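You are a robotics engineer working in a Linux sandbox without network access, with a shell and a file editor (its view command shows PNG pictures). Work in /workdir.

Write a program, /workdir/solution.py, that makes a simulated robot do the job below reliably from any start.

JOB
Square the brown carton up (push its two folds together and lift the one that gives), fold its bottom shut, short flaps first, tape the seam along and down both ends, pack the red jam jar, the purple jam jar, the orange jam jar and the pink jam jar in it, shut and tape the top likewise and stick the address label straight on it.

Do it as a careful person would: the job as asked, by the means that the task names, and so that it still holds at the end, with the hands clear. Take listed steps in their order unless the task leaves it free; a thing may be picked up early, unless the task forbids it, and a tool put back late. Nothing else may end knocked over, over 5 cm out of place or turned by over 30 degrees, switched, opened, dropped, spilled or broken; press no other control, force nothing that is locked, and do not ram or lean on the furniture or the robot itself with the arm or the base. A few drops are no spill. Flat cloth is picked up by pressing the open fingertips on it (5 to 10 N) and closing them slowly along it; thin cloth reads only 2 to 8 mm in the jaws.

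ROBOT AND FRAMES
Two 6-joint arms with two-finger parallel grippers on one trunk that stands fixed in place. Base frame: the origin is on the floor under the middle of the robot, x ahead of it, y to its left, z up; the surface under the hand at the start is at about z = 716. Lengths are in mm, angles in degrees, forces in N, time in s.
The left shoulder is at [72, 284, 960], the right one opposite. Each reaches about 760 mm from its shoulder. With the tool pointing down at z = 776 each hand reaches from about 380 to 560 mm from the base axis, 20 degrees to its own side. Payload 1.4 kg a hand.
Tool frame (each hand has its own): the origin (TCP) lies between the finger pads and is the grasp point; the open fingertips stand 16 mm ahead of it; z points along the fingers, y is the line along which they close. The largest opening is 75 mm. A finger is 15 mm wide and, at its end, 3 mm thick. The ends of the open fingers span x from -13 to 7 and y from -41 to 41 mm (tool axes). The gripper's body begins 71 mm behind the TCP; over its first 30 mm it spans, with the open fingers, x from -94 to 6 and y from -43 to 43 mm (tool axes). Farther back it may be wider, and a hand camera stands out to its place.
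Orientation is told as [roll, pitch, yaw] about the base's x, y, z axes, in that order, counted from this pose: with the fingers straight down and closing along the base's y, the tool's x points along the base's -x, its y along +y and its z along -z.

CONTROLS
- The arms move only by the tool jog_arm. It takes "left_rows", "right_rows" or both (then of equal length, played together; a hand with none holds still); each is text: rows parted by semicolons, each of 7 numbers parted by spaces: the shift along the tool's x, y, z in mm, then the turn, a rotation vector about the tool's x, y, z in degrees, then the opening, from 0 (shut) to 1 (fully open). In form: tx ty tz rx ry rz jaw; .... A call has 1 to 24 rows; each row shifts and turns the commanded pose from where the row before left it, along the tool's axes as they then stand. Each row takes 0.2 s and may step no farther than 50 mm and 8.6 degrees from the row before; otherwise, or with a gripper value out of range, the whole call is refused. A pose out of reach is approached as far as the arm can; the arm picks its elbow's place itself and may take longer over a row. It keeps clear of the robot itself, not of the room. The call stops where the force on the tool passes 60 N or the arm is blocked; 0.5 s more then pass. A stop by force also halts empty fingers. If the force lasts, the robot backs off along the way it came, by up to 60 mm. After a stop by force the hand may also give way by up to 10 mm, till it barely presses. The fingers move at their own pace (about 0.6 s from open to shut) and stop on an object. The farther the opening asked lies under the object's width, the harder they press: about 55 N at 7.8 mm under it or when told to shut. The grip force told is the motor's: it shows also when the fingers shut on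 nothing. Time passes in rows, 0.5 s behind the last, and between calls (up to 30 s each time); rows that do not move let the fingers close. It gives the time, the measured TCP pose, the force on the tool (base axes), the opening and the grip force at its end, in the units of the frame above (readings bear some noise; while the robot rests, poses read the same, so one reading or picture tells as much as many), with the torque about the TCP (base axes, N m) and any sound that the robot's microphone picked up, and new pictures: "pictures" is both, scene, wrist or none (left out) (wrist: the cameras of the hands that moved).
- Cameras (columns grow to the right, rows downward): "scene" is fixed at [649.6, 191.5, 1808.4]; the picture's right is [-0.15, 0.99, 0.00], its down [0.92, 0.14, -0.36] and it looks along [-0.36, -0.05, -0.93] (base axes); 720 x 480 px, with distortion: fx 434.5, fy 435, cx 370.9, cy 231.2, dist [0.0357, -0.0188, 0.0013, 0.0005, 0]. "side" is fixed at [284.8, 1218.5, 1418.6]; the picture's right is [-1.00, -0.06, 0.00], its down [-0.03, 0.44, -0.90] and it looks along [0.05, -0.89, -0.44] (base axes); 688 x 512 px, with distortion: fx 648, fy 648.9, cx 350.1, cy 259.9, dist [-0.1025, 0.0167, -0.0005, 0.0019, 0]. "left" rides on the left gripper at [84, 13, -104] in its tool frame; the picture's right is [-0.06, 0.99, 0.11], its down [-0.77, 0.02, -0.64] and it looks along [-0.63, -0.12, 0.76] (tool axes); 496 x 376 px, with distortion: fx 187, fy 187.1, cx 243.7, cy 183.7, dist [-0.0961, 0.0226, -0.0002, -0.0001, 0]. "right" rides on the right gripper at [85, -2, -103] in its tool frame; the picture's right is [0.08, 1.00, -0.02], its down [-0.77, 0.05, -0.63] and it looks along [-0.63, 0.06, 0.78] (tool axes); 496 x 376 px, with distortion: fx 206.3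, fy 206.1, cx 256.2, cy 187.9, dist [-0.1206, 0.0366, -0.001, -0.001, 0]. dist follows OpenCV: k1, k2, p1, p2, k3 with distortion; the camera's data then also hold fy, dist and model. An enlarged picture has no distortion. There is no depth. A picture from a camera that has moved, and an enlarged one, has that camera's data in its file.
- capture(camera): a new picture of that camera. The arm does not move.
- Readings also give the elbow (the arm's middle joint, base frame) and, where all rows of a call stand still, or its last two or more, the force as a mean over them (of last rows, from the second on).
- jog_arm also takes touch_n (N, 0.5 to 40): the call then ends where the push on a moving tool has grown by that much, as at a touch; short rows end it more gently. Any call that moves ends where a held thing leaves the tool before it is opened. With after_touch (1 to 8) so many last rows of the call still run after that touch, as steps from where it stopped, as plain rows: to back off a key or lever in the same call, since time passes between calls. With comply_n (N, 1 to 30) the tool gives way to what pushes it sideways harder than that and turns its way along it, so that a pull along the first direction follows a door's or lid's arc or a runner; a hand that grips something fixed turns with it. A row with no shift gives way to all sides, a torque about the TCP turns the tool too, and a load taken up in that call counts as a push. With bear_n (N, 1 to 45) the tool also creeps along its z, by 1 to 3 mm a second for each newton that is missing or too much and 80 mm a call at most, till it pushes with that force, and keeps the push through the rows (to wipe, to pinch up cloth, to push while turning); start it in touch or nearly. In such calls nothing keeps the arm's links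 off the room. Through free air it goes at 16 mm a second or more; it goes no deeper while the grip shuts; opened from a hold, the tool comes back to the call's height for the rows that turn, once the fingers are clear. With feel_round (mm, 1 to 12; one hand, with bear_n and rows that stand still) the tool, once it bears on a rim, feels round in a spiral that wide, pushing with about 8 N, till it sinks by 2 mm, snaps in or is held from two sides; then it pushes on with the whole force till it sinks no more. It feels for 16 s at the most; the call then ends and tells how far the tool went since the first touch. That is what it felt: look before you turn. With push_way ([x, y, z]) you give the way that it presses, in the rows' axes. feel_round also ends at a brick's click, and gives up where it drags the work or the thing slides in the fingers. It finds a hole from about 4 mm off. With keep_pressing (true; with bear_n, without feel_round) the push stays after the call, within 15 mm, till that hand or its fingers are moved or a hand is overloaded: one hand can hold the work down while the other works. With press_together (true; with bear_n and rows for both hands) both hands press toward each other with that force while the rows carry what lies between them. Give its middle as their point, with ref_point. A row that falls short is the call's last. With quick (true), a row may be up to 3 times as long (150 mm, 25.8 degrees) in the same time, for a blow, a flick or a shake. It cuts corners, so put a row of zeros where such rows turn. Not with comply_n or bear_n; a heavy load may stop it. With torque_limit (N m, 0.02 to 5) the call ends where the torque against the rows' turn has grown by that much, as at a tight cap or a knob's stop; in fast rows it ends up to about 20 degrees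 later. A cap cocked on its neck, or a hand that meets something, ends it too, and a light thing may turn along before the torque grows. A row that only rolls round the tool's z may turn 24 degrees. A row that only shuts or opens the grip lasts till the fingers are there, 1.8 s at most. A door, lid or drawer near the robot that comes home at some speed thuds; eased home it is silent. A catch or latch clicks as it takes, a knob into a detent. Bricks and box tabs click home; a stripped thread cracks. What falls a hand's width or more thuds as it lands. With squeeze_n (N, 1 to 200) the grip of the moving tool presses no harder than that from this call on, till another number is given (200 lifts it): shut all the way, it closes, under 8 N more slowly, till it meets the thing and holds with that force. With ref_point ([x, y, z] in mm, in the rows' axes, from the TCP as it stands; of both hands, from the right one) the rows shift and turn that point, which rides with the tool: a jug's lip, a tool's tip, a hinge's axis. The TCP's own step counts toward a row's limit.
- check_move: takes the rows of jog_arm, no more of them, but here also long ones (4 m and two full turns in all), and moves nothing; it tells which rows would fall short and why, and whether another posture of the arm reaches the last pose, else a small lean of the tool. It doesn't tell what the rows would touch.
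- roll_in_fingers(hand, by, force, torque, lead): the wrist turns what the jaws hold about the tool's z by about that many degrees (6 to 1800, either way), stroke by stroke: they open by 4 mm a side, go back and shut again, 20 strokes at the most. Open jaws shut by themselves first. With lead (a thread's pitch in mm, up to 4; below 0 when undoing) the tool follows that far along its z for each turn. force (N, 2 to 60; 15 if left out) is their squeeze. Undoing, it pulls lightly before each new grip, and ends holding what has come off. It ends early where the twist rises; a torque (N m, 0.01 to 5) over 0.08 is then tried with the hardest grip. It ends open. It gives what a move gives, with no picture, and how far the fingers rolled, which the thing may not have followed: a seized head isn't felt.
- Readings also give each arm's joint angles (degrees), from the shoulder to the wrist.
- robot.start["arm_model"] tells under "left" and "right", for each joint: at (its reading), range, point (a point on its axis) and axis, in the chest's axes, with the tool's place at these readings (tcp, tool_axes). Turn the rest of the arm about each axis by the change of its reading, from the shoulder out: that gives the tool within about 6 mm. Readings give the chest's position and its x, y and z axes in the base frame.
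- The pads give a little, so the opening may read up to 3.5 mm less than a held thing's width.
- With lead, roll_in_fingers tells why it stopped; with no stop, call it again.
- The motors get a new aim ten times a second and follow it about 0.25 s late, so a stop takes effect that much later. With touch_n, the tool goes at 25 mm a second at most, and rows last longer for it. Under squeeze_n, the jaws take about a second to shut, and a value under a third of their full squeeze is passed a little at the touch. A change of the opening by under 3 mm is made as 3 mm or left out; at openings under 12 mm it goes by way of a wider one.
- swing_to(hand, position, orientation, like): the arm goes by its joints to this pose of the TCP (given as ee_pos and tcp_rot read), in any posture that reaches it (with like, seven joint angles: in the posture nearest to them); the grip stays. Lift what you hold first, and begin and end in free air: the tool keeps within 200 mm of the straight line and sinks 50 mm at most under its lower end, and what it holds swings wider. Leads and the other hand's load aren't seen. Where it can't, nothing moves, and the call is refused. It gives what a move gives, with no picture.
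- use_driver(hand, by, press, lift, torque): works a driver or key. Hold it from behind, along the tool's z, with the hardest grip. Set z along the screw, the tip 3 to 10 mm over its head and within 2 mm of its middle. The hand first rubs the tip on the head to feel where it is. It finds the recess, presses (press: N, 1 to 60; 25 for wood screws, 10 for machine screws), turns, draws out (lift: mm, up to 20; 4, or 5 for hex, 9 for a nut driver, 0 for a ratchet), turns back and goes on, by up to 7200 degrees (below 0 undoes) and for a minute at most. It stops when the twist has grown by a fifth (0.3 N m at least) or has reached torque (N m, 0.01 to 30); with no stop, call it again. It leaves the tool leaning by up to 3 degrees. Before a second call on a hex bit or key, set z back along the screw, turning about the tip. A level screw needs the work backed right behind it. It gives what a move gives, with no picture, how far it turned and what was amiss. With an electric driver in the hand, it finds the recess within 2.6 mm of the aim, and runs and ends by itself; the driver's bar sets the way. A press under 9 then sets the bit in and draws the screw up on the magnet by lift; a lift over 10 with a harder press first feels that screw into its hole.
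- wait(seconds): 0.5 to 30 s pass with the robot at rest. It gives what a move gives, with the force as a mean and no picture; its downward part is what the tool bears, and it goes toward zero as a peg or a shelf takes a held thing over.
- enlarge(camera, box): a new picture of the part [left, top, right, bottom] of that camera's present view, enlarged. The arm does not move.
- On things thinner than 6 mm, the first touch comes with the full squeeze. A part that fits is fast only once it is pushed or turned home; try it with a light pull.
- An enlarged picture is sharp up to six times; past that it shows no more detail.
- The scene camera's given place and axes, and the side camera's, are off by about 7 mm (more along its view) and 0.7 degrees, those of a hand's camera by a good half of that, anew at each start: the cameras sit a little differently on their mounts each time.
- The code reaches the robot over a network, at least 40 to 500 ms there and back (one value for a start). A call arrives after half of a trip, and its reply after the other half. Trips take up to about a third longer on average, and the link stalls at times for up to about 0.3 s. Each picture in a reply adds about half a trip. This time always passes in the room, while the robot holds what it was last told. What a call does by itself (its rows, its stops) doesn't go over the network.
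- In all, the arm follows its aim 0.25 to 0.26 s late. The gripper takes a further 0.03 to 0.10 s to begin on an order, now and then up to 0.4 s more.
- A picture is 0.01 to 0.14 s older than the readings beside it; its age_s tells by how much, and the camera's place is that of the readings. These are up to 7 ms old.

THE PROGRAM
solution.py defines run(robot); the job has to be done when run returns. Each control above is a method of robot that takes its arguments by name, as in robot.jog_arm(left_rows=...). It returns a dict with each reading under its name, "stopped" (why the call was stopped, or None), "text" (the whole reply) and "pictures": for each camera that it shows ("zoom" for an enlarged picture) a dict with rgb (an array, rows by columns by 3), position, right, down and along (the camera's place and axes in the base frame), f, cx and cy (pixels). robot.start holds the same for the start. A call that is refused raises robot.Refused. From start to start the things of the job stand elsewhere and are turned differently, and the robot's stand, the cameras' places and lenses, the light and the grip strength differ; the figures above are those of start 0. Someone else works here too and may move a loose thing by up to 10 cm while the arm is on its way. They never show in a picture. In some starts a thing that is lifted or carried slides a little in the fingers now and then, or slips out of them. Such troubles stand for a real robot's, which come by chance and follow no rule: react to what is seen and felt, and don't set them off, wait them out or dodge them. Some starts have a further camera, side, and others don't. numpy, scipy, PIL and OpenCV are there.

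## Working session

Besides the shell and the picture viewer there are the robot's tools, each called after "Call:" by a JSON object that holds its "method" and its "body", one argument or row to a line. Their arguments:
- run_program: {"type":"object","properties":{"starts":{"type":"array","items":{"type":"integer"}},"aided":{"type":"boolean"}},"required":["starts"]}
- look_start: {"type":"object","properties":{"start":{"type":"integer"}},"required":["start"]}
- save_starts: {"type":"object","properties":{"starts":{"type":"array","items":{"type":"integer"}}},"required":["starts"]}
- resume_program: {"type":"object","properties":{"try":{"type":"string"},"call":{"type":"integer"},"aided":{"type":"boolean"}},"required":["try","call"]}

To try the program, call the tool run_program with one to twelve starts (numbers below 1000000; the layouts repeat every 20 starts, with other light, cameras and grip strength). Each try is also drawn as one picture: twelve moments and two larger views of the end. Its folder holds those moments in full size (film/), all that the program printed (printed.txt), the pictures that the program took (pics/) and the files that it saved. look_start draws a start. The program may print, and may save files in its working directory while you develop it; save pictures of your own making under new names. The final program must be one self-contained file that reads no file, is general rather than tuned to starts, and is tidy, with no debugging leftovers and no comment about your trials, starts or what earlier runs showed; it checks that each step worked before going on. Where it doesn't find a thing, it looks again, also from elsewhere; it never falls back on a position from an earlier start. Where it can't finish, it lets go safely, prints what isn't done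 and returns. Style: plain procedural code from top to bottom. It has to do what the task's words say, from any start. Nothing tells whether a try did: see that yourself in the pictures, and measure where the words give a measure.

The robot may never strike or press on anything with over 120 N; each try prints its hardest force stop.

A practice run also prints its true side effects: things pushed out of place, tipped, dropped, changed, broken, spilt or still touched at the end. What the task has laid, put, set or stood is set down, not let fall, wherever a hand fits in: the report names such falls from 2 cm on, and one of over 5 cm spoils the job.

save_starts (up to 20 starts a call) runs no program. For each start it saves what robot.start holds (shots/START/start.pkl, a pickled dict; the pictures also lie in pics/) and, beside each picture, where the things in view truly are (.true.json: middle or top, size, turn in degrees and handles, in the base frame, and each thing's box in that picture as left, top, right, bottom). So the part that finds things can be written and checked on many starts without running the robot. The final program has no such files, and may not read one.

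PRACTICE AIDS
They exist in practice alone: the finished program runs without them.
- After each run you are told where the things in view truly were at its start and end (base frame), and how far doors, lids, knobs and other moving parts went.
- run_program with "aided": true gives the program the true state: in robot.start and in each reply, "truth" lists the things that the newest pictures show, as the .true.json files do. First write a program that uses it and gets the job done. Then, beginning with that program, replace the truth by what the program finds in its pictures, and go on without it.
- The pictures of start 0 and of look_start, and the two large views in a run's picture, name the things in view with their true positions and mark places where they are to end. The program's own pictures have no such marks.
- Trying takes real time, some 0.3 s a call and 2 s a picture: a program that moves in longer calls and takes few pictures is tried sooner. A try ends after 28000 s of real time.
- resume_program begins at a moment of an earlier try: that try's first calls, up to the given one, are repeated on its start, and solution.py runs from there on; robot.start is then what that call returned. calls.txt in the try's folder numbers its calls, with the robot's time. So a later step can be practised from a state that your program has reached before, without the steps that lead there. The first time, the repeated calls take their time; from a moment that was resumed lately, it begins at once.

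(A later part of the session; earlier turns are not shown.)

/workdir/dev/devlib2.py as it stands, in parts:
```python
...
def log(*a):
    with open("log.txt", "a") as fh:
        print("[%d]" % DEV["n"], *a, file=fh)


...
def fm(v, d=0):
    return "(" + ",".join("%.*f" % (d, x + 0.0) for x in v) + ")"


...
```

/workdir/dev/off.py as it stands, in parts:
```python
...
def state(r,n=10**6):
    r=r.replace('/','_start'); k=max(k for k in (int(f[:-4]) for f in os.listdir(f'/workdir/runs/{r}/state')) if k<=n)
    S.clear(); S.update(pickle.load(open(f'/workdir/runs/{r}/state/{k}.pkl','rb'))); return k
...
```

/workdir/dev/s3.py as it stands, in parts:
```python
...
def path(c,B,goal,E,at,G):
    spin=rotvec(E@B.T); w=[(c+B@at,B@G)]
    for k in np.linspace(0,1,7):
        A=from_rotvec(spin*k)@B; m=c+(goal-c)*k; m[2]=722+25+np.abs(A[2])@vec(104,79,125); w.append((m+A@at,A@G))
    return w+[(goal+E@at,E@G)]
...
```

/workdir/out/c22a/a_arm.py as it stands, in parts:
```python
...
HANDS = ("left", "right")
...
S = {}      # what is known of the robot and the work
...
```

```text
truly, at the start (base frame, mm): jam jar middle [297.0, -417.0, 769.0], turned 116.0 degrees; brown carton inside top [279.0, 45.0, 807.0], turned -89.0 degrees; jam jar middle [307.0, -343.0, 769.0], turned 126.0 degrees; jam jar middle [227.0, -348.0, 769.0], turned 51.0 degrees; jam jar middle [229.0, -415.0, 769.0], turned 14.0 degrees; address label middle [430.0, 412.0, 804.0], turned -97.0 degrees; brown carton front bottom flap middle [235.0, 45.0, 730.0], turned to 0.0 degrees (shut 90.0, open 0.0); brown carton left bottom flap middle [239.0, 70.0, 737.0], turned to 0.0 degrees (shut 90.0, open 0.0); brown carton back bottom flap middle [236.0, -105.0, 739.0], turned to 0.0 degrees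 (shut 90.0, open 0.0); brown carton left wall middle [321.0, 71.0, 737.0], turned to 2.0 degrees (shut 90.0, open 0.0); brown carton back wall middle [323.0, -104.0, 739.0], turned to 178.0 degrees (shut 90.0, open 0.0); brown carton right bottom flap middle [241.0, -130.0, 733.0], turned to -0.0 degrees (shut 90.0, open 0.0); jar tray middle [275.0, -385.0, 734.0], turned 174.0 degrees; brown carton left top flap middle [403.0, 71.0, 737.0], turned to 0.0 degrees (shut 90.0, open 0.0); brown carton front top flap middle [408.0, 46.0, 730.0], turned to 0.0 degrees (shut 90.0, open 0.0); brown carton back top flap middle [409.0, -104.0, 739.0], turned to 0.0 degrees (shut 90.0, open 0.0)
truly, at the end (base frame, mm): brown carton middle [448.0, -92.0, 778.0], turned -151.0 degrees; jam jar middle [391.0, -78.0, 771.0], turned -123.0 degrees; brown carton inside top [410.0, -25.0, 736.0], turned -151.0 degrees; jam jar middle [471.0, -31.0, 771.0], turned -147.0 degrees; jam jar middle [357.0, -16.0, 771.0], turned -69.0 degrees; jam jar middle [427.0, 24.0, 771.0], turned 7.0 degrees; address label middle [393.0, -1.0, 828.0], turned 119.0 degrees; hand towel middle [151.0, -811.0, 889.0], its own corners [[-7.0, -1034.0, 889.0], [292.0, -1039.0, 889.0], [303.0, -596.0, 889.0], [5.0, -591.0, 889.0]], 100% lying open; soap bar drawer middle [183.0, -748.0, 784.0], slid to 0.0 (shut 0.0, open 270.0); jar tray middle [275.0, -385.0, 734.0], turned 174.0 degrees
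truly, parts that move: brown carton front bottom flap turns from 90 (shut) to 0 (open) degrees: 0 at the start, -0.1 to 90.5 on the way, 90 at the end; brown carton left bottom flap turns from 90 (shut) to 0 (open) degrees: 0 at the start, -2.7 to 98.1 on the way, 89.7 at the end; brown carton back bottom flap turns from 90 (shut) to 0 (open) degrees: 0 at the start, -59.8 to 90.3 on the way, 90 at the end; brown carton left wall turns from 90 (shut) to 0 (open) degrees: 2 at the start, 2 to 135 on the way, 87.7 at the end; brown carton back wall turns from 90 (shut) to 0 (open) degrees: 178 at the start, 45 to 178 on the way, 92.3 at the end; brown carton right bottom flap turns from 90 (shut) to 0 (open) degrees: -0 at the start, -0.4 to 99.4 on the way, 89.7 at the end; brown carton left top flap turns from 90 (shut) to 0 (open) degrees: 0 at the start, -1.4 to 96.4 on the way, 89.9 at the end; brown carton front top flap turns from 90 (shut) to 0 (open) degrees: 0 at the start, -1.2 to 90.3 on the way, 90.2 at the end
Could not shut and tape the bottom: row 1 (row 1: the arm would meet the other arm; short by 22.0 mm and 3.0 degrees).
The carton is packed, taped and labelled.

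start 145: the program ran to its end; ended at 1198 s after 590 calls; force stops 0; side effects: none; picture: runs/117_start145/film.png
truly, at the start (base frame, mm): brown carton middle [459.0, 174.0, 725.0], turned -98.0 degrees; jam jar middle [581.0, -218.0, 764.0], turned -60.0 degrees; brown carton inside top [417.0, 180.0, 802.0], turned -98.0 degrees; jam jar middle [536.0, -168.0, 764.0], turned -53.0 degrees; jam jar middle [513.0, -286.0, 764.0], turned 50.0 degrees; jam jar middle [462.0, -207.0, 764.0], turned 3.0 degrees; address label middle [463.0, 517.0, 799.0], turned -89.0 degrees; brown carton left bottom flap middle [381.0, 211.0, 732.0], turned to 0.0 degrees (shut 90.0, open 0.0); brown carton front bottom flap middle [373.0, 186.0, 725.0], turned to 0.0 degrees (shut 90.0, open 0.0); brown carton left wall middle [462.0, 199.0, 732.0], turned to 2.0 degrees (shut 90.0, open 0.0); hand towel middle [322.0, -706.0, 884.0], its own corners [[182.0, -941.0, 885.0], [480.0, -922.0, 885.0], [456.0, -480.0, 885.0], [158.0, -499.0, 885.0]], 100% lying open; red tape gun middle [461.0, 365.0, 753.0], turned 1.0 degrees; brown carton back bottom flap middle [352.0, 38.0, 735.0], turned to 0.0 degrees (shut 90.0, open 0.0); soap bar drawer middle [349.0, -641.0, 779.0], slid to 0.0 (shut 0.0, open 270.0); brown carton left top flap middle [544.0, 187.0, 732.0], turned to 0.0 degrees (shut 90.0, open 0.0); brown carton front top flap middle [544.0, 162.0, 725.0], turned to 0.0 degrees (shut 90.0, open 0.0)
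truly, at the end (base frame, mm): brown carton middle [381.0, 69.0, 774.0], turned 36.0 degrees; jam jar middle [439.0, 64.0, 766.0], turned 123.0 degrees; brown carton inside top [425.0, 7.0, 731.0], turned 36.0 degrees; jam jar middle [480.0, 5.0, 766.0], turned 1.0 degrees; jam jar middle [367.0, 10.0, 766.0], turned -4.0 degrees; jam jar middle [407.0, -47.0, 766.0], turned 128.0 degrees; address label middle [403.0, 25.0, 824.0], turned 125.0 degrees; hand towel middle [322.0, -706.0, 884.0], its own corners [[182.0, -941.0, 885.0], [480.0, -922.0, 885.0], [456.0, -480.0, 885.0], [158.0, -499.0, 885.0]], 100% lying open; soap bar drawer middle [349.0, -641.0, 779.0], slid to 0.0 (shut 0.0, open 270.0)
truly, parts that move: brown carton left bottom flap turns from 90 (shut) to 0 (open) degrees: 0 at the start, 0 to 99.5 on the way, 89.7 at the end; brown carton front bottom flap turns from 90 (shut) to 0 (open) degrees: 0 at the start, -0.1 to 90.3 on the way, 90 at the end; brown carton left wall turns from 90 (shut) to 0 (open) degrees: 2 at the start, 2 to 101.4 on the way, 90.5 at the end; brown carton back bottom flap turns from 90 (shut) to 0 (open) degrees: 0 at the start, -69.5 to 90.3 on the way, 90 at the end; soap bar drawer slides from 0 (shut) to 270 (open) mm: 0 at the start, 0 to 0 on the way, 0 at the end; brown carton left top flap turns from 90 (shut) to 0 (open) degrees: 0 at the start, -2.9 to 99.7 on the way, 89.8 at the end; brown carton front top flap turns from 90 (shut) to 0 (open) degrees: 0 at the start, 0 to 90.3 on the way, 90.1 at the end; brown carton right bottom flap turns from 90 (shut) to 0 (open) degrees: -0 at the start, -2.2 to 98.6 on the way, 89.7 at the end
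The carton is packed, taped and labelled.

start 146: the program ran to its end; ended at 1217 s after 590 calls; force stops 0; side effects: none; picture: runs/117_start146/film.png
truly, at the start (base frame, mm): brown carton middle [403.0, 57.0, 726.0], turned -77.0 degrees; jam jar middle [435.0, -270.0, 765.0], turned -175.0 degrees; brown carton inside top [362.0, 48.0, 803.0], turned -77.0 degrees; jam jar middle [530.0, -333.0, 765.0], turned -123.0 degrees; jam jar middle [535.0, -263.0, 765.0], turned -13.0 degrees; jam jar middle [437.0, -339.0, 765.0], turned 102.0 degrees; address label middle [500.0, 518.0, 799.0], turned -106.0 degrees; brown carton left bottom flap middle [317.0, 64.0, 733.0], turned to 0.0 degrees (shut 90.0, open 0.0); brown carton left wall middle [397.0, 82.0, 733.0], turned to 2.0 degrees (shut 90.0, open 0.0); brown carton front bottom flap middle [319.0, 38.0, 726.0], turned to 0.0 degrees (shut 90.0, open 0.0); hand towel middle [317.0, -743.0, 885.0], its own corners [[172.0, -975.0, 885.0], [471.0, -962.0, 885.0], [456.0, -520.0, 885.0], [157.0, -532.0, 885.0]], 100% lying open; soap bar drawer middle [345.0, -678.0, 780.0], slid to 0.0 (shut 0.0, open 270.0); brown carton left top flap middle [478.0, 100.0, 733.0], turned to 0.0 degrees (shut 90.0, open 0.0); brown carton front top flap middle [487.0, 76.0, 726.0], turned to 0.0 degrees (shut 90.0, open 0.0); brown carton back bottom flap middle [352.0, -108.0, 735.0], turned to 0.0 degrees (shut 90.0, open 0.0); brown carton back wall middle [436.0, -89.0, 735.0], turned to 178.0 degrees (shut 90.0, open 0.0)
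truly, at the end (base frame, mm): brown carton middle [456.0, -113.0, 774.0], turned -150.0 degrees; jam jar middle [439.0, 11.0, 767.0], turned 62.0 degrees; brown carton inside top [418.0, -47.0, 732.0], turned -150.0 degrees; jam jar middle [476.0, -48.0, 767.0], turned 55.0 degrees; jam jar middle [365.0, -36.0, 767.0], turned -62.0 degrees; jam jar middle [397.0, -96.0, 767.0], turned -139.0 degrees; address label middle [407.0, -21.0, 824.0], turned 119.0 degrees; hand towel middle [317.0, -743.0, 885.0], its own corners [[172.0, -975.0, 885.0], [471.0, -962.0, 885.0], [456.0, -520.0, 885.0], [157.0, -532.0, 885.0]], 100% lying open; soap bar drawer middle [345.0, -678.0, 780.0], slid to 0.0 (shut 0.0, open 270.0)
truly, parts that move: brown carton left bottom flap turns from 90 (shut) to 0 (open) degrees: 0 at the start, -2.6 to 99.9 on the way, 89.7 at the end; brown carton left wall turns from 90 (shut) to 0 (open) degrees: 2 at the start, 2 to 105.9 on the way, 91.2 at the end; brown carton front bottom flap turns from 90 (shut) to 0 (open) degrees: 0 at the start, -1.3 to 90.3 on the way, 90 at the end; soap bar drawer slides from 0 (shut) to 270 (open) mm: 0 at the start, 0 to 0 on the way, 0 at the end; brown carton left top flap turns from 90 (shut) to 0 (open) degrees: 0 at the start, -2 to 100.2 on the way, 89.9 at the end; brown carton front top flap turns from 90 (shut) to 0 (open) degrees: 0 at the start, -2.5 to 90.3 on the way, 90.2 at the end; brown carton back bottom flap turns from 90 (shut) to 0 (open) degrees: 0 at the start, -66.7 to 90.3 on the way, 90 at the end; brown carton back wall turns from 90 (shut) to 0 (open) degrees: 178 at the start, 45 to 178 on the way, 88.8 at the end
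The carton is packed, taped and labelled.

start 147: the program ran to its end; ended at 1134 s after 868 calls; force stops 0; side effects: none; picture: runs/117_start147/film.png
truly, at the start (base frame, mm): brown carton middle [425.0, -54.0, 725.0], turned -115.0 degrees; jam jar middle [414.0, -411.0, 763.0], turned 178.0 degrees; brown carton inside top [387.0, -36.0, 802.0], turned -115.0 degrees; jam jar middle [430.0, -516.0, 763.0], turned -149.0 degrees; jam jar middle [326.0, -513.0, 763.0], turned 113.0 degrees; jam jar middle [331.0, -434.0, 763.0], turned -36.0 degrees; address label middle [481.0, 346.0, 799.0], turned -104.0 degrees; label feeder middle [506.0, 340.0, 761.0], turned -104.0 degrees; jar tray middle [375.0, -462.0, 729.0], turned 176.0 degrees; red tape gun middle [456.0, 195.0, 752.0], turned -5.0 degrees; brown carton right top flap middle [427.0, -247.0, 728.0], turned to -0.0 degrees (shut 90.0, open 0.0); brown carton right wall middle [352.0, -213.0, 728.0], turned to 2.0 degrees (shut 90.0, open 0.0); brown carton back top flap middle [441.0, -226.0, 734.0], turned to 0.0 degrees (shut 90.0, open 0.0); brown carton back wall middle [363.0, -190.0, 734.0], turned to 178.0 degrees (shut 90.0, open 0.0); brown carton right bottom flap middle [277.0, -178.0, 728.0], turned to -0.0 degrees (shut 90.0, open 0.0); brown carton back bottom flap middle [284.0, -154.0, 734.0], turned to 0.0 degrees (shut 90.0, open 0.0)
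truly, at the end (base frame, mm): brown carton middle [425.0, -54.0, 725.0], turned -115.0 degrees; jam jar middle [414.0, -411.0, 763.0], turned 178.0 degrees; brown carton inside top [387.0, -36.0, 802.0], turned -115.0 degrees; jam jar middle [430.0, -516.0, 763.0], turned -149.0 degrees; jam jar middle [326.0, -513.0, 763.0], turned 113.0 degrees; jam jar middle [331.0, -434.0, 763.0], turned -36.0 degrees; address label middle [481.0, 346.0, 799.0], turned -104.0 degrees; red tape gun middle [456.0, 195.0, 752.0], turned -5.0 degrees; brown carton back top flap middle [441.0, -226.0, 734.0], turned to 0.0 degrees (shut 90.0, open 0.0); label feeder middle [506.0, 340.0, 761.0], turned -104.0 degrees; brown carton right top flap middle [427.0, -247.0, 728.0], turned to -0.0 degrees (shut 90.0, open 0.0); brown carton back wall middle [363.0, -190.0, 734.0], turned to 178.0 degrees (shut 90.0, open 0.0); brown carton right wall middle [352.0, -213.0, 728.0], turned to 2.0 degrees (shut 90.0, open 0.0); brown carton right bottom flap middle [277.0, -178.0, 728.0], turned to -0.0 degrees (shut 90.0, open 0.0); brown carton back bottom flap middle [284.0, -154.0, 734.0], turned to 0.0 degrees (shut 90.0, open 0.0); jar tray middle [375.0, -462.0, 729.0], turned 176.0 degrees
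truly, parts that move: brown carton right top flap turns from 90 (shut) to 0 (open) degrees: -0 at the start, -0 to -0 on the way, -0 at the end; brown carton right wall turns from 90 (shut) to 0 (open) degrees: 2 at the start, 2 to 2 on the way, 2 at the end; brown carton back top flap turns from 90 (shut) to 0 (open) degrees: 0 at the start, 0 to 0 on the way, 0 at the end; brown carton back wall turns from 90 (shut) to 0 (open) degrees: 178 at the start, 178 to 178 on the way, 178 at the end; brown carton right bottom flap turns from 90 (shut) to 0 (open) degrees: -0 at the start, -0 to -0 on the way, -0 at the end; brown carton back bottom flap turns from 90 (shut) to 0 (open) degrees: 0 at the start, 0 to 0 on the way, 0 at the end; soap bar drawer slides from 0 (shut) to 270 (open) mm: 0 at the start, 0 to 0 on the way, 0 at the end; brown carton left bottom flap turns from 90 (shut) to 0 (open) degrees: 0 at the start, 0 to 0 on the way, 0 at the end
Could not find the things: the pictures of the carton do not agree.
Could not find the things: the pictures of the carton do not agree.
Could not find the things: the pictures of the carton do not agree.
Could not find the things: the pictures of the carton do not agree.
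Could not find the things: the pictures of the carton do not agree.
Not done: find the things, lay the tape gun ready, square the carton up, stand the carton up, shut and tape the bottom, turn the carton over, set the carton ready, pack the red jam jar, pack the purple jam jar, pack the orange jam jar, pack the pink jam jar, shut and tape the top, put the tape gun back, lay the label on, press the label down.

start 148: the program ran to its end; ended at 1193 s after 596 calls; force stops 0; side effects: none; picture: runs/117_start148/film.png
truly, at the start (base frame, mm): brown carton middle [490.0, 56.0, 728.0], turned -92.0 degrees; jam jar middle [404.0, -410.0, 764.0], turned 81.0 degrees; brown carton inside top [448.0, 58.0, 805.0], turned -92.0 degrees; jam jar middle [425.0, -314.0, 764.0], turned 14.0 degrees; jam jar middle [522.0, -363.0, 764.0], turned -23.0 degrees; jam jar middle [469.0, -422.0, 764.0], turned -18.0 degrees; address label middle [417.0, 453.0, 802.0], turned -76.0 degrees; label feeder middle [442.0, 459.0, 764.0], turned -76.0 degrees; hand towel middle [326.0, -770.0, 887.0], its own corners [[190.0, -1007.0, 887.0], [488.0, -983.0, 887.0], [457.0, -541.0, 887.0], [159.0, -565.0, 887.0]], 100% lying open; soap bar drawer middle [352.0, -704.0, 782.0], slid to 0.0 (shut 0.0, open 270.0); red tape gun middle [457.0, 305.0, 755.0], turned -5.0 degrees; jar tray middle [469.0, -369.0, 733.0], turned -112.0 degrees; brown carton left bottom flap middle [408.0, 84.0, 735.0], turned to 0.0 degrees (shut 90.0, open 0.0)
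truly, at the end (base frame, mm): brown carton middle [381.0, 23.0, 776.0], turned 34.0 degrees; jam jar middle [437.0, 21.0, 766.0], turned 23.0 degrees; brown carton inside top [424.0, -40.0, 734.0], turned 34.0 degrees; jam jar middle [481.0, -45.0, 766.0], turned 138.0 degrees; jam jar middle [409.0, -97.0, 766.0], turned 107.0 degrees; address label middle [403.0, -16.0, 826.0], turned 124.0 degrees; hand towel middle [326.0, -770.0, 887.0], its own corners [[190.0, -1007.0, 887.0], [488.0, -983.0, 887.0], [457.0, -541.0, 887.0], [159.0, -565.0, 887.0]], 100% lying open; soap bar drawer middle [352.0, -704.0, 782.0], slid to 0.0 (shut 0.0, open 270.0)
truly, parts that move: soap bar drawer slides from 0 (shut) to 270 (open) mm: 0 at the start, 0 to 0 on the way, 0 at the end; brown carton left bottom flap turns from 90 (shut) to 0 (open) degrees: 0 at the start, 0 to 101.2 on the way, 89.7 at the end; moth block drawer slides from 0 (shut) to 270 (open) mm: 0 at the start, 0 to 0 on the way, 0 at the end; brown carton back bottom flap turns from 90 (shut) to 0 (open) degrees: 0 at the start, -79.8 to 90.9 on the way, 90 at the end; brown carton back wall turns from 90 (shut) to 0 (open) degrees: 178 at the start, 45 to 178 on the way, 89.6 at the end; brown carton back top flap turns from 90 (shut) to 0 (open) degrees: 0 at the start, -1.1 to 90.9 on the way, 90.2 at the end; brown carton front bottom flap turns from 90 (shut) to 0 (open) degrees: 0 at the start, -0.1 to 90.3 on the way, 90 at the end; brown carton left wall turns from 90 (shut) to 0 (open) degrees: 2 at the start, 2 to 135 on the way, 90.4 at the end
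The carton is packed, taped and labelled.

start 149: the program ran to its end; ended at 1142 s after 575 calls; force stops 0; side effects: none; picture: runs/117_start149/film.png
truly, at the start (base frame, mm): jam jar middle [501.0, -255.0, 749.0], turned 113.0 degrees; brown carton inside top [389.0, 76.0, 789.0], turned -81.0 degrees; jam jar middle [495.0, -348.0, 749.0], turned -33.0 degrees; jam jar middle [587.0, -347.0, 749.0], turned -159.0 degrees; jam jar middle [580.0, -269.0, 749.0], turned -139.0 degrees; address label middle [482.0, 435.0, 785.0], turned -71.0 degrees; brown carton left bottom flap middle [345.0, 94.0, 718.0], turned to 0.0 degrees (shut 90.0, open 0.0); brown carton front bottom flap middle [346.0, 69.0, 712.0], turned to 0.0 degrees (shut 90.0, open 0.0); brown carton left wall middle [427.0, 107.0, 718.0], turned to 2.0 degrees (shut 90.0, open 0.0); brown carton left top flap middle [508.0, 120.0, 718.0], turned to 0.0 degrees (shut 90.0, open 0.0); brown carton back bottom flap middle [369.0, -79.0, 721.0], turned to 0.0 degrees (shut 90.0, open 0.0); brown carton front top flap middle [516.0, 96.0, 712.0], turned to 0.0 degrees (shut 90.0, open 0.0); brown carton back wall middle [454.0, -66.0, 721.0], turned to 178.0 degrees (shut 90.0, open 0.0); red tape gun middle [476.0, 273.0, 739.0], turned 7.0 degrees; brown carton right bottom flap middle [377.0, -104.0, 715.0], turned to -0.0 degrees (shut 90.0, open 0.0); brown carton right wall middle [458.0, -91.0, 715.0], turned to 2.0 degrees (shut 90.0, open 0.0)
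truly, at the end (base frame, mm): brown carton middle [381.0, 28.0, 760.0], turned 29.0 degrees; jam jar middle [438.0, 17.0, 751.0], turned 51.0 degrees; brown carton inside top [419.0, -39.0, 718.0], turned 29.0 degrees; jam jar middle [475.0, -46.0, 751.0], turned 85.0 degrees; jam jar middle [362.0, -30.0, 751.0], turned -99.0 degrees; jam jar middle [396.0, -89.0, 751.0], turned 88.0 degrees; address label middle [403.0, -17.0, 810.0], turned 119.0 degrees; hand towel middle [373.0, -803.0, 871.0], its own corners [[241.0, -1042.0, 871.0], [538.0, -1014.0, 871.0], [501.0, -574.0, 871.0], [203.0, -601.0, 871.0]], 100% lying open; soap bar drawer middle [398.0, -738.0, 766.0], slid to 0.0 (shut 0.0, open 270.0)
truly, parts that move: brown carton left bottom flap turns from 90 (shut) to 0 (open) degrees: 0 at the start, 0 to 103.8 on the way, 89.7 at the end; brown carton front bottom flap turns from 90 (shut) to 0 (open) degrees: 0 at the start, -0.1 to 90.3 on the way, 90 at the end; brown carton left wall turns from 90 (shut) to 0 (open) degrees: 2 at the start, 2 to 135 on the way, 90.8 at the end; brown carton left top flap turns from 90 (shut) to 0 (open) degrees: 0 at the start, -1.7 to 103.5 on the way, 89.8 at the end; brown carton back bottom flap turns from 90 (shut) to 0 (open) degrees: 0 at the start, -68.1 to 90.3 on the way, 90 at the end; brown carton front top flap turns from 90 (shut) to 0 (open) degrees: 0 at the start, 0 to 90.3 on the way, 90.1 at the end; brown carton back wall turns from 90 (shut) to 0 (open) degrees: 178 at the start, 45 to 178 on the way, 89.2 at the end; brown carton right bottom flap turns from 90 (shut) to 0 (open) degrees: -0 at the start, -2.3 to 101.1 on the way, 89.7 at the end
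The carton is packed, taped and labelled.

start 150: the program ran to its end; ended at 1132 s after 577 calls; force stops 0; side effects: none; picture: runs/117_start150/film.png
truly, at the start (base frame, mm): jam jar middle [407.0, -265.0, 759.0], turned -36.0 degrees; brown carton inside top [318.0, 187.0, 799.0], turned -88.0 degrees; jam jar middle [459.0, -202.0, 759.0], turned -87.0 degrees; jam jar middle [336.0, -184.0, 759.0], turned -140.0 degrees; jam jar middle [422.0, -131.0, 759.0], turned 127.0 degrees; address label middle [370.0, 560.0, 796.0], turned -51.0 degrees; brown carton left wall middle [359.0, 214.0, 729.0], turned to 2.0 degrees (shut 90.0, open 0.0); brown carton left bottom flap middle [277.0, 210.0, 729.0], turned to 0.0 degrees (shut 90.0, open 0.0); brown carton front bottom flap middle [274.0, 185.0, 722.0], turned to 0.0 degrees (shut 90.0, open 0.0); brown carton left top flap middle [442.0, 217.0, 729.0], turned to 0.0 degrees (shut 90.0, open 0.0); brown carton front top flap middle [447.0, 192.0, 722.0], turned to 0.0 degrees (shut 90.0, open 0.0); brown carton back wall middle [366.0, 39.0, 731.0], turned to 178.0 degrees (shut 90.0, open 0.0); brown carton back bottom flap middle [280.0, 35.0, 731.0], turned to 0.0 degrees (shut 90.0, open 0.0); red tape gun middle [393.0, 394.0, 750.0], turned 1.0 degrees; jar tray middle [410.0, -191.0, 726.0], turned 132.0 degrees; brown carton back top flap middle [452.0, 42.0, 731.0], turned to 0.0 degrees (shut 90.0, open 0.0)
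truly, at the end (base frame, mm): brown carton middle [466.0, 16.0, 770.0], turned -143.0 degrees; jam jar middle [434.0, 133.0, 761.0], turned -103.0 degrees; brown carton inside top [420.0, 78.0, 728.0], turned -143.0 degrees; jam jar middle [476.0, 78.0, 761.0], turned 53.0 degrees; jam jar middle [364.0, 80.0, 761.0], turned 167.0 degrees; jam jar middle [407.0, 24.0, 761.0], turned -106.0 degrees; address label middle [405.0, 102.0, 822.0], turned 126.0 degrees; hand towel middle [337.0, -679.0, 881.0], its own corners [[210.0, -920.0, 881.0], [507.0, -886.0, 881.0], [460.0, -446.0, 881.0], [163.0, -480.0, 881.0]], 100% lying open; soap bar drawer middle [361.0, -612.0, 776.0], slid to 0.0 (shut 0.0, open 270.0); label feeder middle [390.0, 577.0, 758.0], turned -51.0 degrees
truly, parts that move: brown carton left wall turns from 90 (shut) to 0 (open) degrees: 2 at the start, 2 to 135 on the way, 91.6 at the end; brown carton left bottom flap turns from 90 (shut) to 0 (open) degrees: 0 at the start, -2.7 to 97.1 on the way, 89.7 at the end; brown carton front bottom flap turns from 90 (shut) to 0 (open) degrees: 0 at the start, -2.1 to 90.6 on the way, 90 at the end; brown carton left top flap turns from 90 (shut) to 0 (open) degrees: 0 at the start, -0.6 to 97.7 on the way, 89.7 at the end; brown carton front top flap turns from 90 (shut) to 0 (open) degrees: 0 at the start, -5.3 to 90.5 on the way, 88.6 at the end; brown carton back wall turns from 90 (shut) to 0 (open) degrees: 178 at the start, 45 to 178 on the way, 88.4 at the end; brown carton back bottom flap turns from 90 (shut) to 0 (open) degrees: 0 at the start, -78.6 to 90.3 on the way, 90 at the end; brown carton back top flap turns from 90 (shut) to 0 (open) degrees: 0 at the start, -7.7 to 90.3 on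 the way, 90 at the end
The carton is packed, taped and labelled.

start 151: the program ran to its end; ended at 1237 s after 628 calls; force stops 0; side effects: none; picture: runs/117_start151/film.png
truly, at the start (base frame, mm): brown carton middle [348.0, 9.0, 730.0], turned -93.0 degrees; jam jar middle [367.0, -402.0, 765.0], turned 61.0 degrees; brown carton inside top [306.0, 11.0, 807.0], turned -93.0 degrees; jam jar middle [301.0, -464.0, 765.0], turned 128.0 degrees; jam jar middle [327.0, -524.0, 765.0], turned -150.0 degrees; jam jar middle [400.0, -490.0, 765.0], turned -28.0 degrees; address label middle [375.0, 349.0, 803.0], turned -93.0 degrees; soap bar drawer middle [186.0, -799.0, 784.0], slid to 0.0 (shut 0.0, open 270.0); brown carton left bottom flap middle [267.0, 38.0, 736.0], turned to 0.0 degrees (shut 90.0, open 0.0); hand towel middle [155.0, -862.0, 889.0], its own corners [[0.0, -1087.0, 889.0], [299.0, -1088.0, 889.0], [304.0, -645.0, 889.0], [5.0, -644.0, 889.0]], 100% lying open; brown carton front bottom flap middle [261.0, 13.0, 730.0], turned to 0.0 degrees (shut 90.0, open 0.0); brown carton left wall middle [349.0, 34.0, 736.0], turned to 2.0 degrees (shut 90.0, open 0.0); brown carton back bottom flap middle [253.0, -136.0, 739.0], turned to 0.0 degrees (shut 90.0, open 0.0); brown carton back wall middle [340.0, -141.0, 739.0], turned to 178.0 degrees (shut 90.0, open 0.0); brown carton right bottom flap middle [256.0, -162.0, 732.0], turned to -0.0 degrees (shut 90.0, open 0.0); brown carton left top flap middle [431.0, 29.0, 736.0], turned to 0.0 degrees (shut 90.0, open 0.0)
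truly, at the end (base frame, mm): brown carton middle [435.0, -112.0, 778.0], turned -137.0 degrees; jam jar middle [393.0, 5.0, 767.0], turned 25.0 degrees; brown carton inside top [383.0, -56.0, 736.0], turned -137.0 degrees; jam jar middle [440.0, -45.0, 767.0], turned -55.0 degrees; jam jar middle [327.0, -57.0, 767.0], turned 162.0 degrees; jam jar middle [377.0, -113.0, 767.0], turned 105.0 degrees; address label middle [361.0, -29.0, 828.0], turned 133.0 degrees; hand towel middle [155.0, -862.0, 889.0], its own corners [[0.0, -1087.0, 889.0], [299.0, -1088.0, 889.0], [304.0, -645.0, 889.0], [5.0, -644.0, 889.0]], 100% lying open; soap bar drawer middle [186.0, -799.0, 784.0], slid to 0.0 (shut 0.0, open 270.0); jar tray middle [350.0, -479.0, 734.0], turned -149.0 degrees
truly, parts that move: soap bar drawer slides from 0 (shut) to 270 (open) mm: 0 at the start, 0 to 0 on the way, 0 at the end; brown carton left bottom flap turns from 90 (shut) to 0 (open) degrees: 0 at the start, -3.5 to 98.9 on the way, 89.7 at the end; brown carton front bottom flap turns from 90 (shut) to 0 (open) degrees: 0 at the start, -1 to 90.7 on the way, 90 at the end; brown carton left wall turns from 90 (shut) to 0 (open) degrees: 2 at the start, 2 to 135 on the way, 91.2 at the end; brown carton back bottom flap turns from 90 (shut) to 0 (open) degrees: 0 at the start, -70.1 to 90.3 on the way, 90 at the end; brown carton back wall turns from 90 (shut) to 0 (open) degrees: 178 at the start, 45 to 178 on the way, 88.8 at the end; brown carton right bottom flap turns from 90 (shut) to 0 (open) degrees: -0 at the start, -0.3 to 99.4 on the way, 89.7 at the end; brown carton left top flap turns from 90 (shut) to 0 (open) degrees: 0 at the start, -1.5 to 99.2 on the way, 89.8 at the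 end
The carton is packed, taped and labelled.

start 152: the program ran to its end; ended at 1301 s after 586 calls; force stops 0; side effects: none; picture: runs/117_start152/film.png
truly, at the start (base frame, mm): brown carton middle [437.0, -86.0, 714.0], turned -87.0 degrees; jam jar middle [433.0, -513.0, 749.0], turned -130.0 degrees; brown carton inside top [395.0, -88.0, 791.0], turned -87.0 degrees; jam jar middle [431.0, -449.0, 749.0], turned 111.0 degrees; jam jar middle [372.0, -431.0, 749.0], turned -137.0 degrees; jam jar middle [351.0, -510.0, 749.0], turned 84.0 degrees; address label middle [445.0, 341.0, 787.0], turned -98.0 degrees; label feeder middle [471.0, 337.0, 750.0], turned -98.0 degrees; jar tray middle [390.0, -479.0, 718.0], turned -93.0 degrees; brown carton right bottom flap middle [364.0, -265.0, 717.0], turned to -0.0 degrees (shut 90.0, open 0.0); brown carton back bottom flap middle [358.0, -240.0, 723.0], turned to 0.0 degrees (shut 90.0, open 0.0); red tape gun middle [473.0, 167.0, 741.0], turned -3.0 degrees; brown carton back wall middle [445.0, -236.0, 723.0], turned to 178.0 degrees (shut 90.0, open 0.0); brown carton back top flap middle [531.0, -231.0, 723.0], turned to 0.0 degrees (shut 90.0, open 0.0); brown carton front bottom flap middle [350.0, -91.0, 714.0], turned to 0.0 degrees (shut 90.0, open 0.0); brown carton left bottom flap middle [353.0, -65.0, 721.0], turned to 0.0 degrees (shut 90.0, open 0.0)
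truly, at the end (base frame, mm): brown carton middle [464.0, -107.0, 762.0], turned -152.0 degrees; jam jar middle [451.0, 12.0, 751.0], turned -132.0 degrees; brown carton inside top [427.0, -39.0, 720.0], turned -152.0 degrees; jam jar middle [482.0, -48.0, 751.0], turned -130.0 degrees; jam jar middle [368.0, -30.0, 751.0], turned 137.0 degrees; jam jar middle [403.0, -93.0, 751.0], turned -157.0 degrees; address label middle [410.0, -14.0, 813.0], turned 118.0 degrees; hand towel middle [260.0, -885.0, 873.0], its own corners [[100.0, -1107.0, 873.0], [399.0, -1114.0, 873.0], [413.0, -671.0, 873.0], [114.0, -664.0, 873.0]], 100% lying open; soap bar drawer middle [292.0, -822.0, 768.0], slid to 0.0 (shut 0.0, open 270.0)
truly, parts that move: brown carton right bottom flap turns from 90 (shut) to 0 (open) degrees: -0 at the start, -0.1 to 99.7 on the way, 89.7 at the end; brown carton back bottom flap turns from 90 (shut) to 0 (open) degrees: 0 at the start, -78.6 to 90.3 on the way, 90 at the end; brown carton back wall turns from 90 (shut) to 0 (open) degrees: 178 at the start, 45 to 178 on the way, 89.9 at the end; brown carton back top flap turns from 90 (shut) to 0 (open) degrees: 0 at the start, -0.5 to 90.3 on the way, 90 at the end; brown carton front bottom flap turns from 90 (shut) to 0 (open) degrees: 0 at the start, -0.1 to 90.3 on the way, 90 at the end; brown carton left bottom flap turns from 90 (shut) to 0 (open) degrees: 0 at the start, -3.4 to 98.7 on the way, 89.7 at the end; soap bar drawer slides from 0 (shut) to 270 (open) mm: 0 at the start, 0 to 0 on the way, 0 at the end; brown carton left wall turns from 90 (shut) to 0 (open) degrees: 2 at the start, 2 to 135 on the way, 90.1 at the end
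The carton is packed, taped and labelled.
```

```bash
cd /workdir; ls runs/117_start147/pics | head -12; python3 - <<'E'
from PIL import Image
import glob
fs=sorted(glob.glob('/workdir/runs/117_start147/pics/*.png'))[:30]
print([f.split('/')[-1] for f in fs])
fs=fs[:16]
W=320;H=240
im=Image.new('RGB',(W*4,H*4))
for i,f in enumerate(fs): im.paste(Image.open(f).convert('RGB').resize((W,H)),(i%4*W,i//4*H))
im.save('/workdir/out/a.png')
E
```

```text
000_left.json
000_left.png
000_right.json
000_right.png
000_scene.json
000_scene.png
000_side.json
000_side.png
003_scene.json
003_scene.png
004_zoom.json
004_zoom.png
['000_left.png', '000_right.png', '000_scene.png', '000_side.png', '003_scene.png', '004_zoom.png', '005_left.png', '006_right.png', '011_left.png', '012_right.png', '016_left.png', '017_right.png', '020_left.png', '022_right.png', '025_left.png', '026_right.png', '030_left.png', '031_right.png', '034_left.png', '036_right.png', '039_left.png', '040_right.png', '044_left.png', '045_right.png', '048_left.png', '049_right.png', '054_left.png', '055_right.png', '058_left.png', '059_right.png']
```

View /workdir/out/a.png

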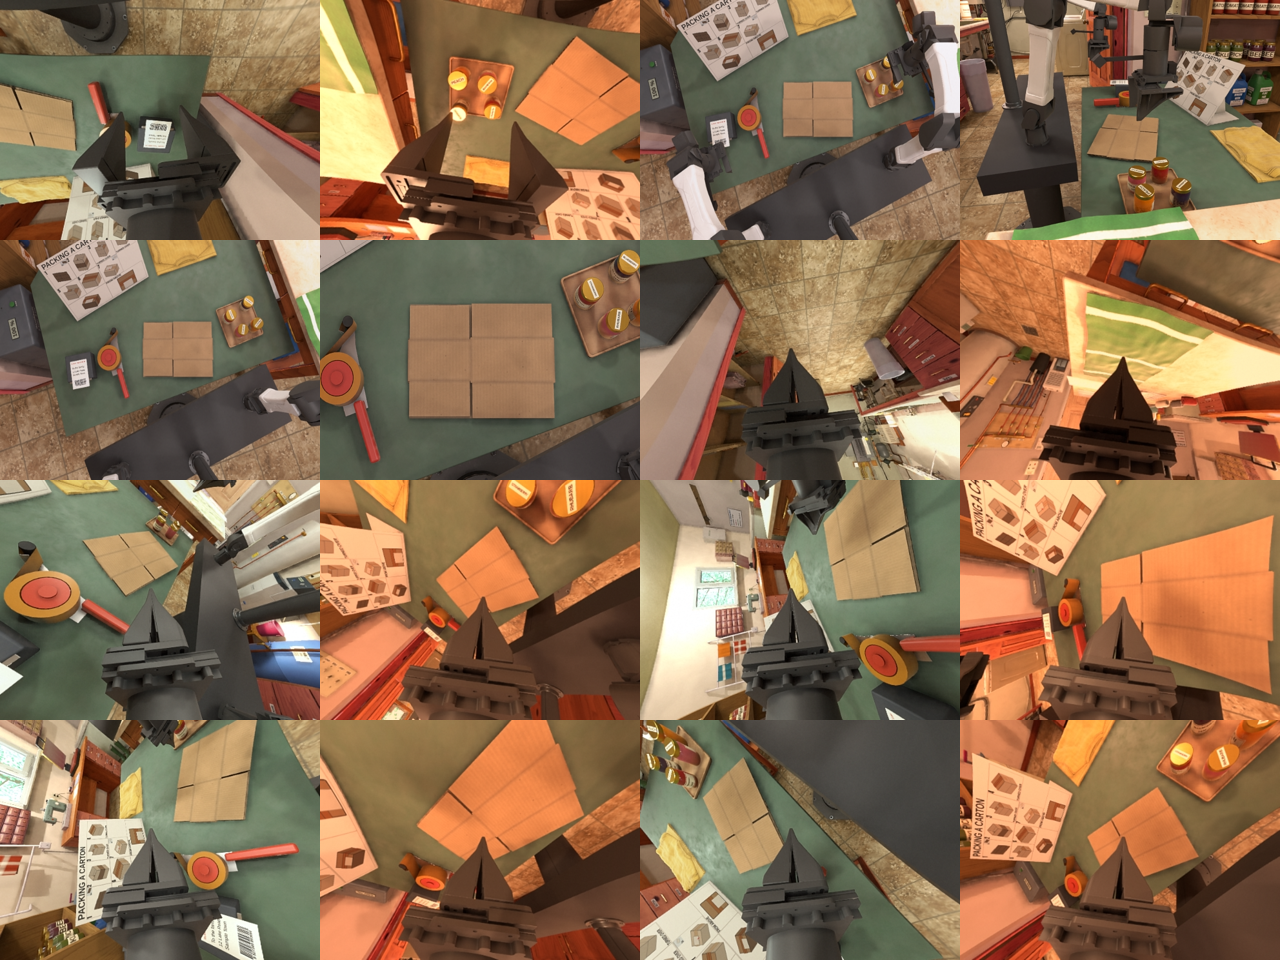

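Call:
{"method": "save_starts", "body": {
  "starts": [1000,1001,1002,1003,1004,1005,1006,1007,1008,1009,1010,1011,1012,1013,1014,1015,1016,1017,1018,1019]
}}

```text
shots/1000: start.pkl, pics/000_scene.true.json, pics/000_right.true.json, pics/000_left.true.json, pics/000_side.true.json
shots/1001: start.pkl, pics/000_scene.true.json, pics/000_right.true.json, pics/000_left.true.json, pics/000_side.true.json
shots/1002: start.pkl, pics/000_scene.true.json, pics/000_right.true.json, pics/000_left.true.json, pics/000_side.true.json
shots/1003: start.pkl, pics/000_scene.true.json, pics/000_right.true.json, pics/000_left.true.json, pics/000_side.true.json
shots/1004: start.pkl, pics/000_scene.true.json, pics/000_right.true.json, pics/000_left.true.json, pics/000_side.true.json
shots/1005: start.pkl, pics/000_scene.true.json, pics/000_right.true.json, pics/000_left.true.json, pics/000_side.true.json
shots/1006: start.pkl, pics/000_scene.true.json, pics/000_right.true.json, pics/000_left.true.json, pics/000_side.true.json
shots/1007: start.pkl, pics/000_scene.true.json, pics/000_right.true.json, pics/000_left.true.json, pics/000_side.true.json
shots/1008: start.pkl, pics/000_scene.true.json, pics/000_right.true.json, pics/000_left.true.json, pics/000_side.true.json
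shots/1009: start.pkl, pics/000_scene.true.json, pics/000_right.true.json, pics/000_left.true.json, pics/000_side.true.json
shots/1010: start.pkl, pics/000_scene.true.json, pics/000_right.true.json, pics/000_left.true.json, pics/000_side.true.json
shots/1011: start.pkl, pics/000_scene.true.json, pics/000_right.true.json, pics/000_left.true.json, pics/000_side.true.json
shots/1012: start.pkl, pics/000_scene.true.json, pics/000_right.true.json, pics/000_left.true.json, pics/000_side.true.json
shots/1013: start.pkl, pics/000_scene.true.json, pics/000_right.true.json, pics/000_left.true.json, pics/000_side.true.json
shots/1014: start.pkl, pics/000_scene.true.json, pics/000_right.true.json, pics/000_left.true.json, pics/000_side.true.json
shots/1015: start.pkl, pics/000_scene.true.json, pics/000_right.true.json, pics/000_left.true.json, pics/000_side.true.json
shots/1016: start.pkl, pics/000_scene.true.json, pics/000_right.true.json, pics/000_left.true.json, pics/000_side.true.json
shots/1017: start.pkl, pics/000_scene.true.json, pics/000_right.true.json, pics/000_left.true.json, pics/000_side.true.json
shots/1018: start.pkl, pics/000_scene.true.json, pics/000_right.true.json, pics/000_left.true.json, pics/000_side.true.json
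shots/1019: start.pkl, pics/000_scene.true.json, pics/000_right.true.json, pics/000_left.true.json, pics/000_side.true.json
```

```bash
cd /workdir; ls shots | wc -l; ls shots/1000 shots/1000/pics; cat dev/off.py; ls runs | wc -l; df -h . | tail -1; cat runs/117_start147/pics/012_right.json | cut -c1-700; head -20 runs/117_start147/calls.txt | cut -c1-200
```

```text
40
shots/1000:
pics
start.pkl

shots/1000/pics:
000_left.json
000_left.png
000_left.true.json
000_right.json
000_right.png
000_right.true.json
000_scene.json
000_scene.png
000_scene.true.json
000_side.json
000_side.png
000_side.true.json
import glob,sys,os
for _f in sorted(glob.glob('/workdir/src/[a-y]_*.py'))+['/workdir/dev/devlib2.py']: exec(compile(open(_f).read(),_f,'exec'))
os.makedirs('/tmp/w',exist_ok=True); os.chdir('/tmp/w'); os.system('rm -rf /tmp/w/my /tmp/w/log.txt /tmp/w/moves.pkl')
def read_pose(h): return vec(*S['reading'][h+'_ee_pos']),Rotation.from_euler('xyz',S['reading'][h+'_tcp_rot'],degrees=True).as_matrix()@DOWN_POSE
def loads(f):
    with open(f,'rb') as fh:
        while True:
            try: yield pickle.load(fh)
            except EOFError: return
class Fake:
    Refused=Exception
    def __init__(s,n):
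        s.start=pickle.load(open('/workdir/shots/%d/start.pkl'%n,'rb')); s.r=dict(s.start); S['reading']=s.r; s.p={h:read_pose(h) for h in HANDS}
    def capture(s,camera):
        pic=dict(s.start['pictures'][camera])
        if camera in HANDS:
            k=S['reading']; S['reading']=s.start; p0,R0=read_pose(camera); S['reading']=k; p,R=s.p[camera]; D=R@R0.T
            pic['position']=p+D@(pic['position']-p0)
            for k in ('right','down','along'): pic[k]=D@pic[k]
        return dict(s.r,pictures={camera:pic})
    def enlarge(s,camera,box): return dict(s.r,pictures={'zoom':s.start['pictures'][camera]})
    def swing_to(s,**k): return dict(s.r)
    def wait(s,seconds): s.r['clock']+=seconds; return dict(s.r)
    def jog_arm(s,**k):
        for h in HANDS:
            if h+'_rows' not in k: continue
            rows=np.array([r.split() for r in k[h+'_rows'].split(';')],float); assert len(rows)<=24 and norm(rows[:,:3]).max()<=50 and norm(rows[:,3:6]).max()<=8.6,rows
            p,R=s.p[h]
            for r in rows: p,R=p+R@r[:3],R@from_rotvec(r[3:6])
            s.p[h]=p,R; s.r[h+'_ee_pos']=list(p); s.r[h+'_tcp_rot']=list(Rotation.from_matrix(R@DOWN_POSE).as_euler('xyz',degrees=True)); s.r[h+'_finger_gap']=75*r[6]
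        s.r['clock']+=len(rows)*.2+.8; s.r['text']='clock'
        return dict(s.r)
def state(r,n=10**6):
    r=r.replace('/','_start'); k=max(k for k in (int(f[:-4]) for f in os.listdir(f'/workdir/runs/{r}/state')) if k<=n)
    S.clear(); S.update(pickle.load(open(f'/workdir/runs/{r}/state/{k}.pkl','rb'))); return k
def pair(a,b):
    g=norm(a[:,None,:3]-b[None,:,:3])-a[:,None,3]-b[None,:,3]; return '%.0f%s'%(g.min(),fm(np.unravel_index(g.argmin(),g.shape)))
def onto(a,slabs):
    g=np.array([box_gap(a[:,None],*s) for s in zip(*slabs)]); return ' '.join('s%d:%.0f(b%d)'%(k,x.min(),x.argmin()) for k,x in enumerate(g) if x.min()<15)
288
/dev/vda        252G   38G   44G  47% /
{"position": [368.9, -394.8, 1085.7], "right": [-0.7915, -0.4605, -0.402], "down": [-0.6109, 0.5747, 0.5445], "along": [-0.0197, 0.6765, -0.7362], "f": 183.0, "cx": 246.0, "cy": 185.2, "fy": 182.4, "dist": [-0.0664, 0.0314, 0.0, 0.0002, 0], "model": "radial", "age_s": 0.093}
1 1.2 s jog_arm
2 4.3 s jog_arm
3 4.4 s capture
4 5.0 s enlarge
5 5.3 s capture
6 7.1 s capture
7 11.7 s jog_arm
8 14.9 s jog_arm
9 16.1 s wait
10 16.3 s capture
11 16.5 s capture
12 20.2 s jog_arm
13 21.3 s wait
14 21.4 s capture
15 21.7 s capture
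16 24.0 s jog_arm
17 25.1 s wait
18 25.3 s capture
19 25.5 s capture
20 27.6 s jog_arm
```

```bash
cd /workdir && cat > /tmp/t.py <<'E'
exec(open('/workdir/dev/off.py').read())
T={}
for d in sorted(glob.glob('/workdir/runs/*_start*')):
    if not os.path.isdir(d+'/state'): continue
    r=d.split('/')[-1]
    try: state(r)
    except Exception as e: continue
    if S.get('tint') and len(S['tint'])==3: T[int(r.split('start')[1])]=(r,S['tint'])
print(len(T))
pickle.dump(T,open('/tmp/tints.pkl','wb'))
np.set_printoptions(precision=2)
for cams in (HANDS,('scene',)):
    A=[(v[1][c],v[0],c) for v in T.values() for c in cams]; M=np.array([a[0] for a in A])
    print(cams,M.mean(0),M.std(0),M.min(0),M.max(0),np.corrcoef(M.T)[0,1])
    for k in range(3):
        o=np.argsort(M[:,k]); print('  ',k,[ (A[i][1],A[i][2][0],fm(M[i],2)) for i in (*o[:2],*o[-3:])])
E
python3 /tmp/t.py; python3 - <<'E'
import numpy as np
from PIL import Image
for f,pts in (('017_right',((200,40),(300,330),(350,150))),('022_right',((80,100),(120,30),(300,100))),('012_right',((200,50),(380,150),(260,130)))):
    a=np.array(Image.open('/workdir/runs/117_start147/pics/%s.png'%f).convert('RGB')).astype(float)
    for x,y in pts:
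        c=a[y-3:y+4,x-3:x+4].mean((0,1)); l=np.log(c+4); print(f,c.round(),np.round([l[0]-l[1],l[1]-l[2],l.mean()],2))
E
```

```text
122
('left', 'right') [-0.07  0.18  4.71] [0.05 0.06 0.18] [-0.21  0.03  4.21] [0.11 0.31 5.14] -0.027453741754574598
   0 [('108_start2', 'r', '(-0.21,0.21,4.66)'), ('091_start53', 'r', '(-0.20,0.17,4.82)'), ('110_start127', 'l', '(0.04,0.22,4.78)'), ('099_start106', 'r', '(0.07,0.24,4.77)'), ('092_start80', 'l', '(0.11,0.27,4.96)')]
   1 [('080_start33', 'l', '(-0.02,0.03,4.64)'), ('091_start47', 'r', '(-0.10,0.04,4.66)'), ('087_start32', 'l', '(-0.05,0.29,4.63)'), ('059_start6', 'l', '(-0.07,0.30,4.67)'), ('092_start66', 'r', '(-0.11,0.31,4.68)')]
   2 [('100_start114', 'r', '(-0.07,0.17,4.21)'), ('092_start68', 'r', '(-0.07,0.18,4.22)'), ('090_start44', 'l', '(-0.11,0.18,5.12)'), ('099_start106', 'l', '(-0.08,0.19,5.13)'), ('099_start67', 'l', '(-0.03,0.19,5.14)')]
('scene',) [-0.07  0.18  4.62] [0.06 0.06 0.13] [-0.21  0.04  4.28] [0.08 0.34 5.05] -0.16846715773555898
   0 [('060_start15', 's', '(-0.21,0.22,4.56)'), ('092_start71', 's', '(-0.19,0.26,4.69)'), ('090_start44', 's', '(0.05,0.08,4.88)'), ('110_start121', 's', '(0.06,0.14,4.75)'), ('090_start59', 's', '(0.08,0.21,4.46)')]
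   1 [('091_start53', 's', '(0.01,0.04,5.05)'), ('110_start123', 's', '(-0.07,0.06,4.66)'), ('083_start29', 's', '(0.02,0.31,4.63)'), ('099_start109', 's', '(-0.06,0.32,4.94)'), ('059_start6', 's', '(-0.12,0.34,4.57)')]
   2 [('092_start63', 's', '(-0.02,0.26,4.28)'), ('098_start89', 's', '(-0.09,0.18,4.28)'), ('099_start109', 's', '(-0.06,0.32,4.94)'), ('090_start42', 's', '(-0.09,0.13,4.97)'), ('091_start53', 's', '(0.01,0.04,5.05)')]
017_right [248. 201. 143.] [0.21 0.33 5.28]
017_right [114.  76.  54.] [0.39 0.33 4.4 ]
017_right [250. 144.  80.] [0.54 0.56 4.99]
022_right [147. 122.  75.] [0.19 0.47 4.74]
022_right [147. 119.  73.] [0.21 0.47 4.72]
022_right [239. 135.  75.] [0.55 0.57 4.93]
012_right [154. 124.  77.] [0.21 0.45 4.77]
012_right [122.  98.  61.] [0.21 0.45 4.54]
012_right [244. 140.  78.] [0.54 0.56 4.96]
```

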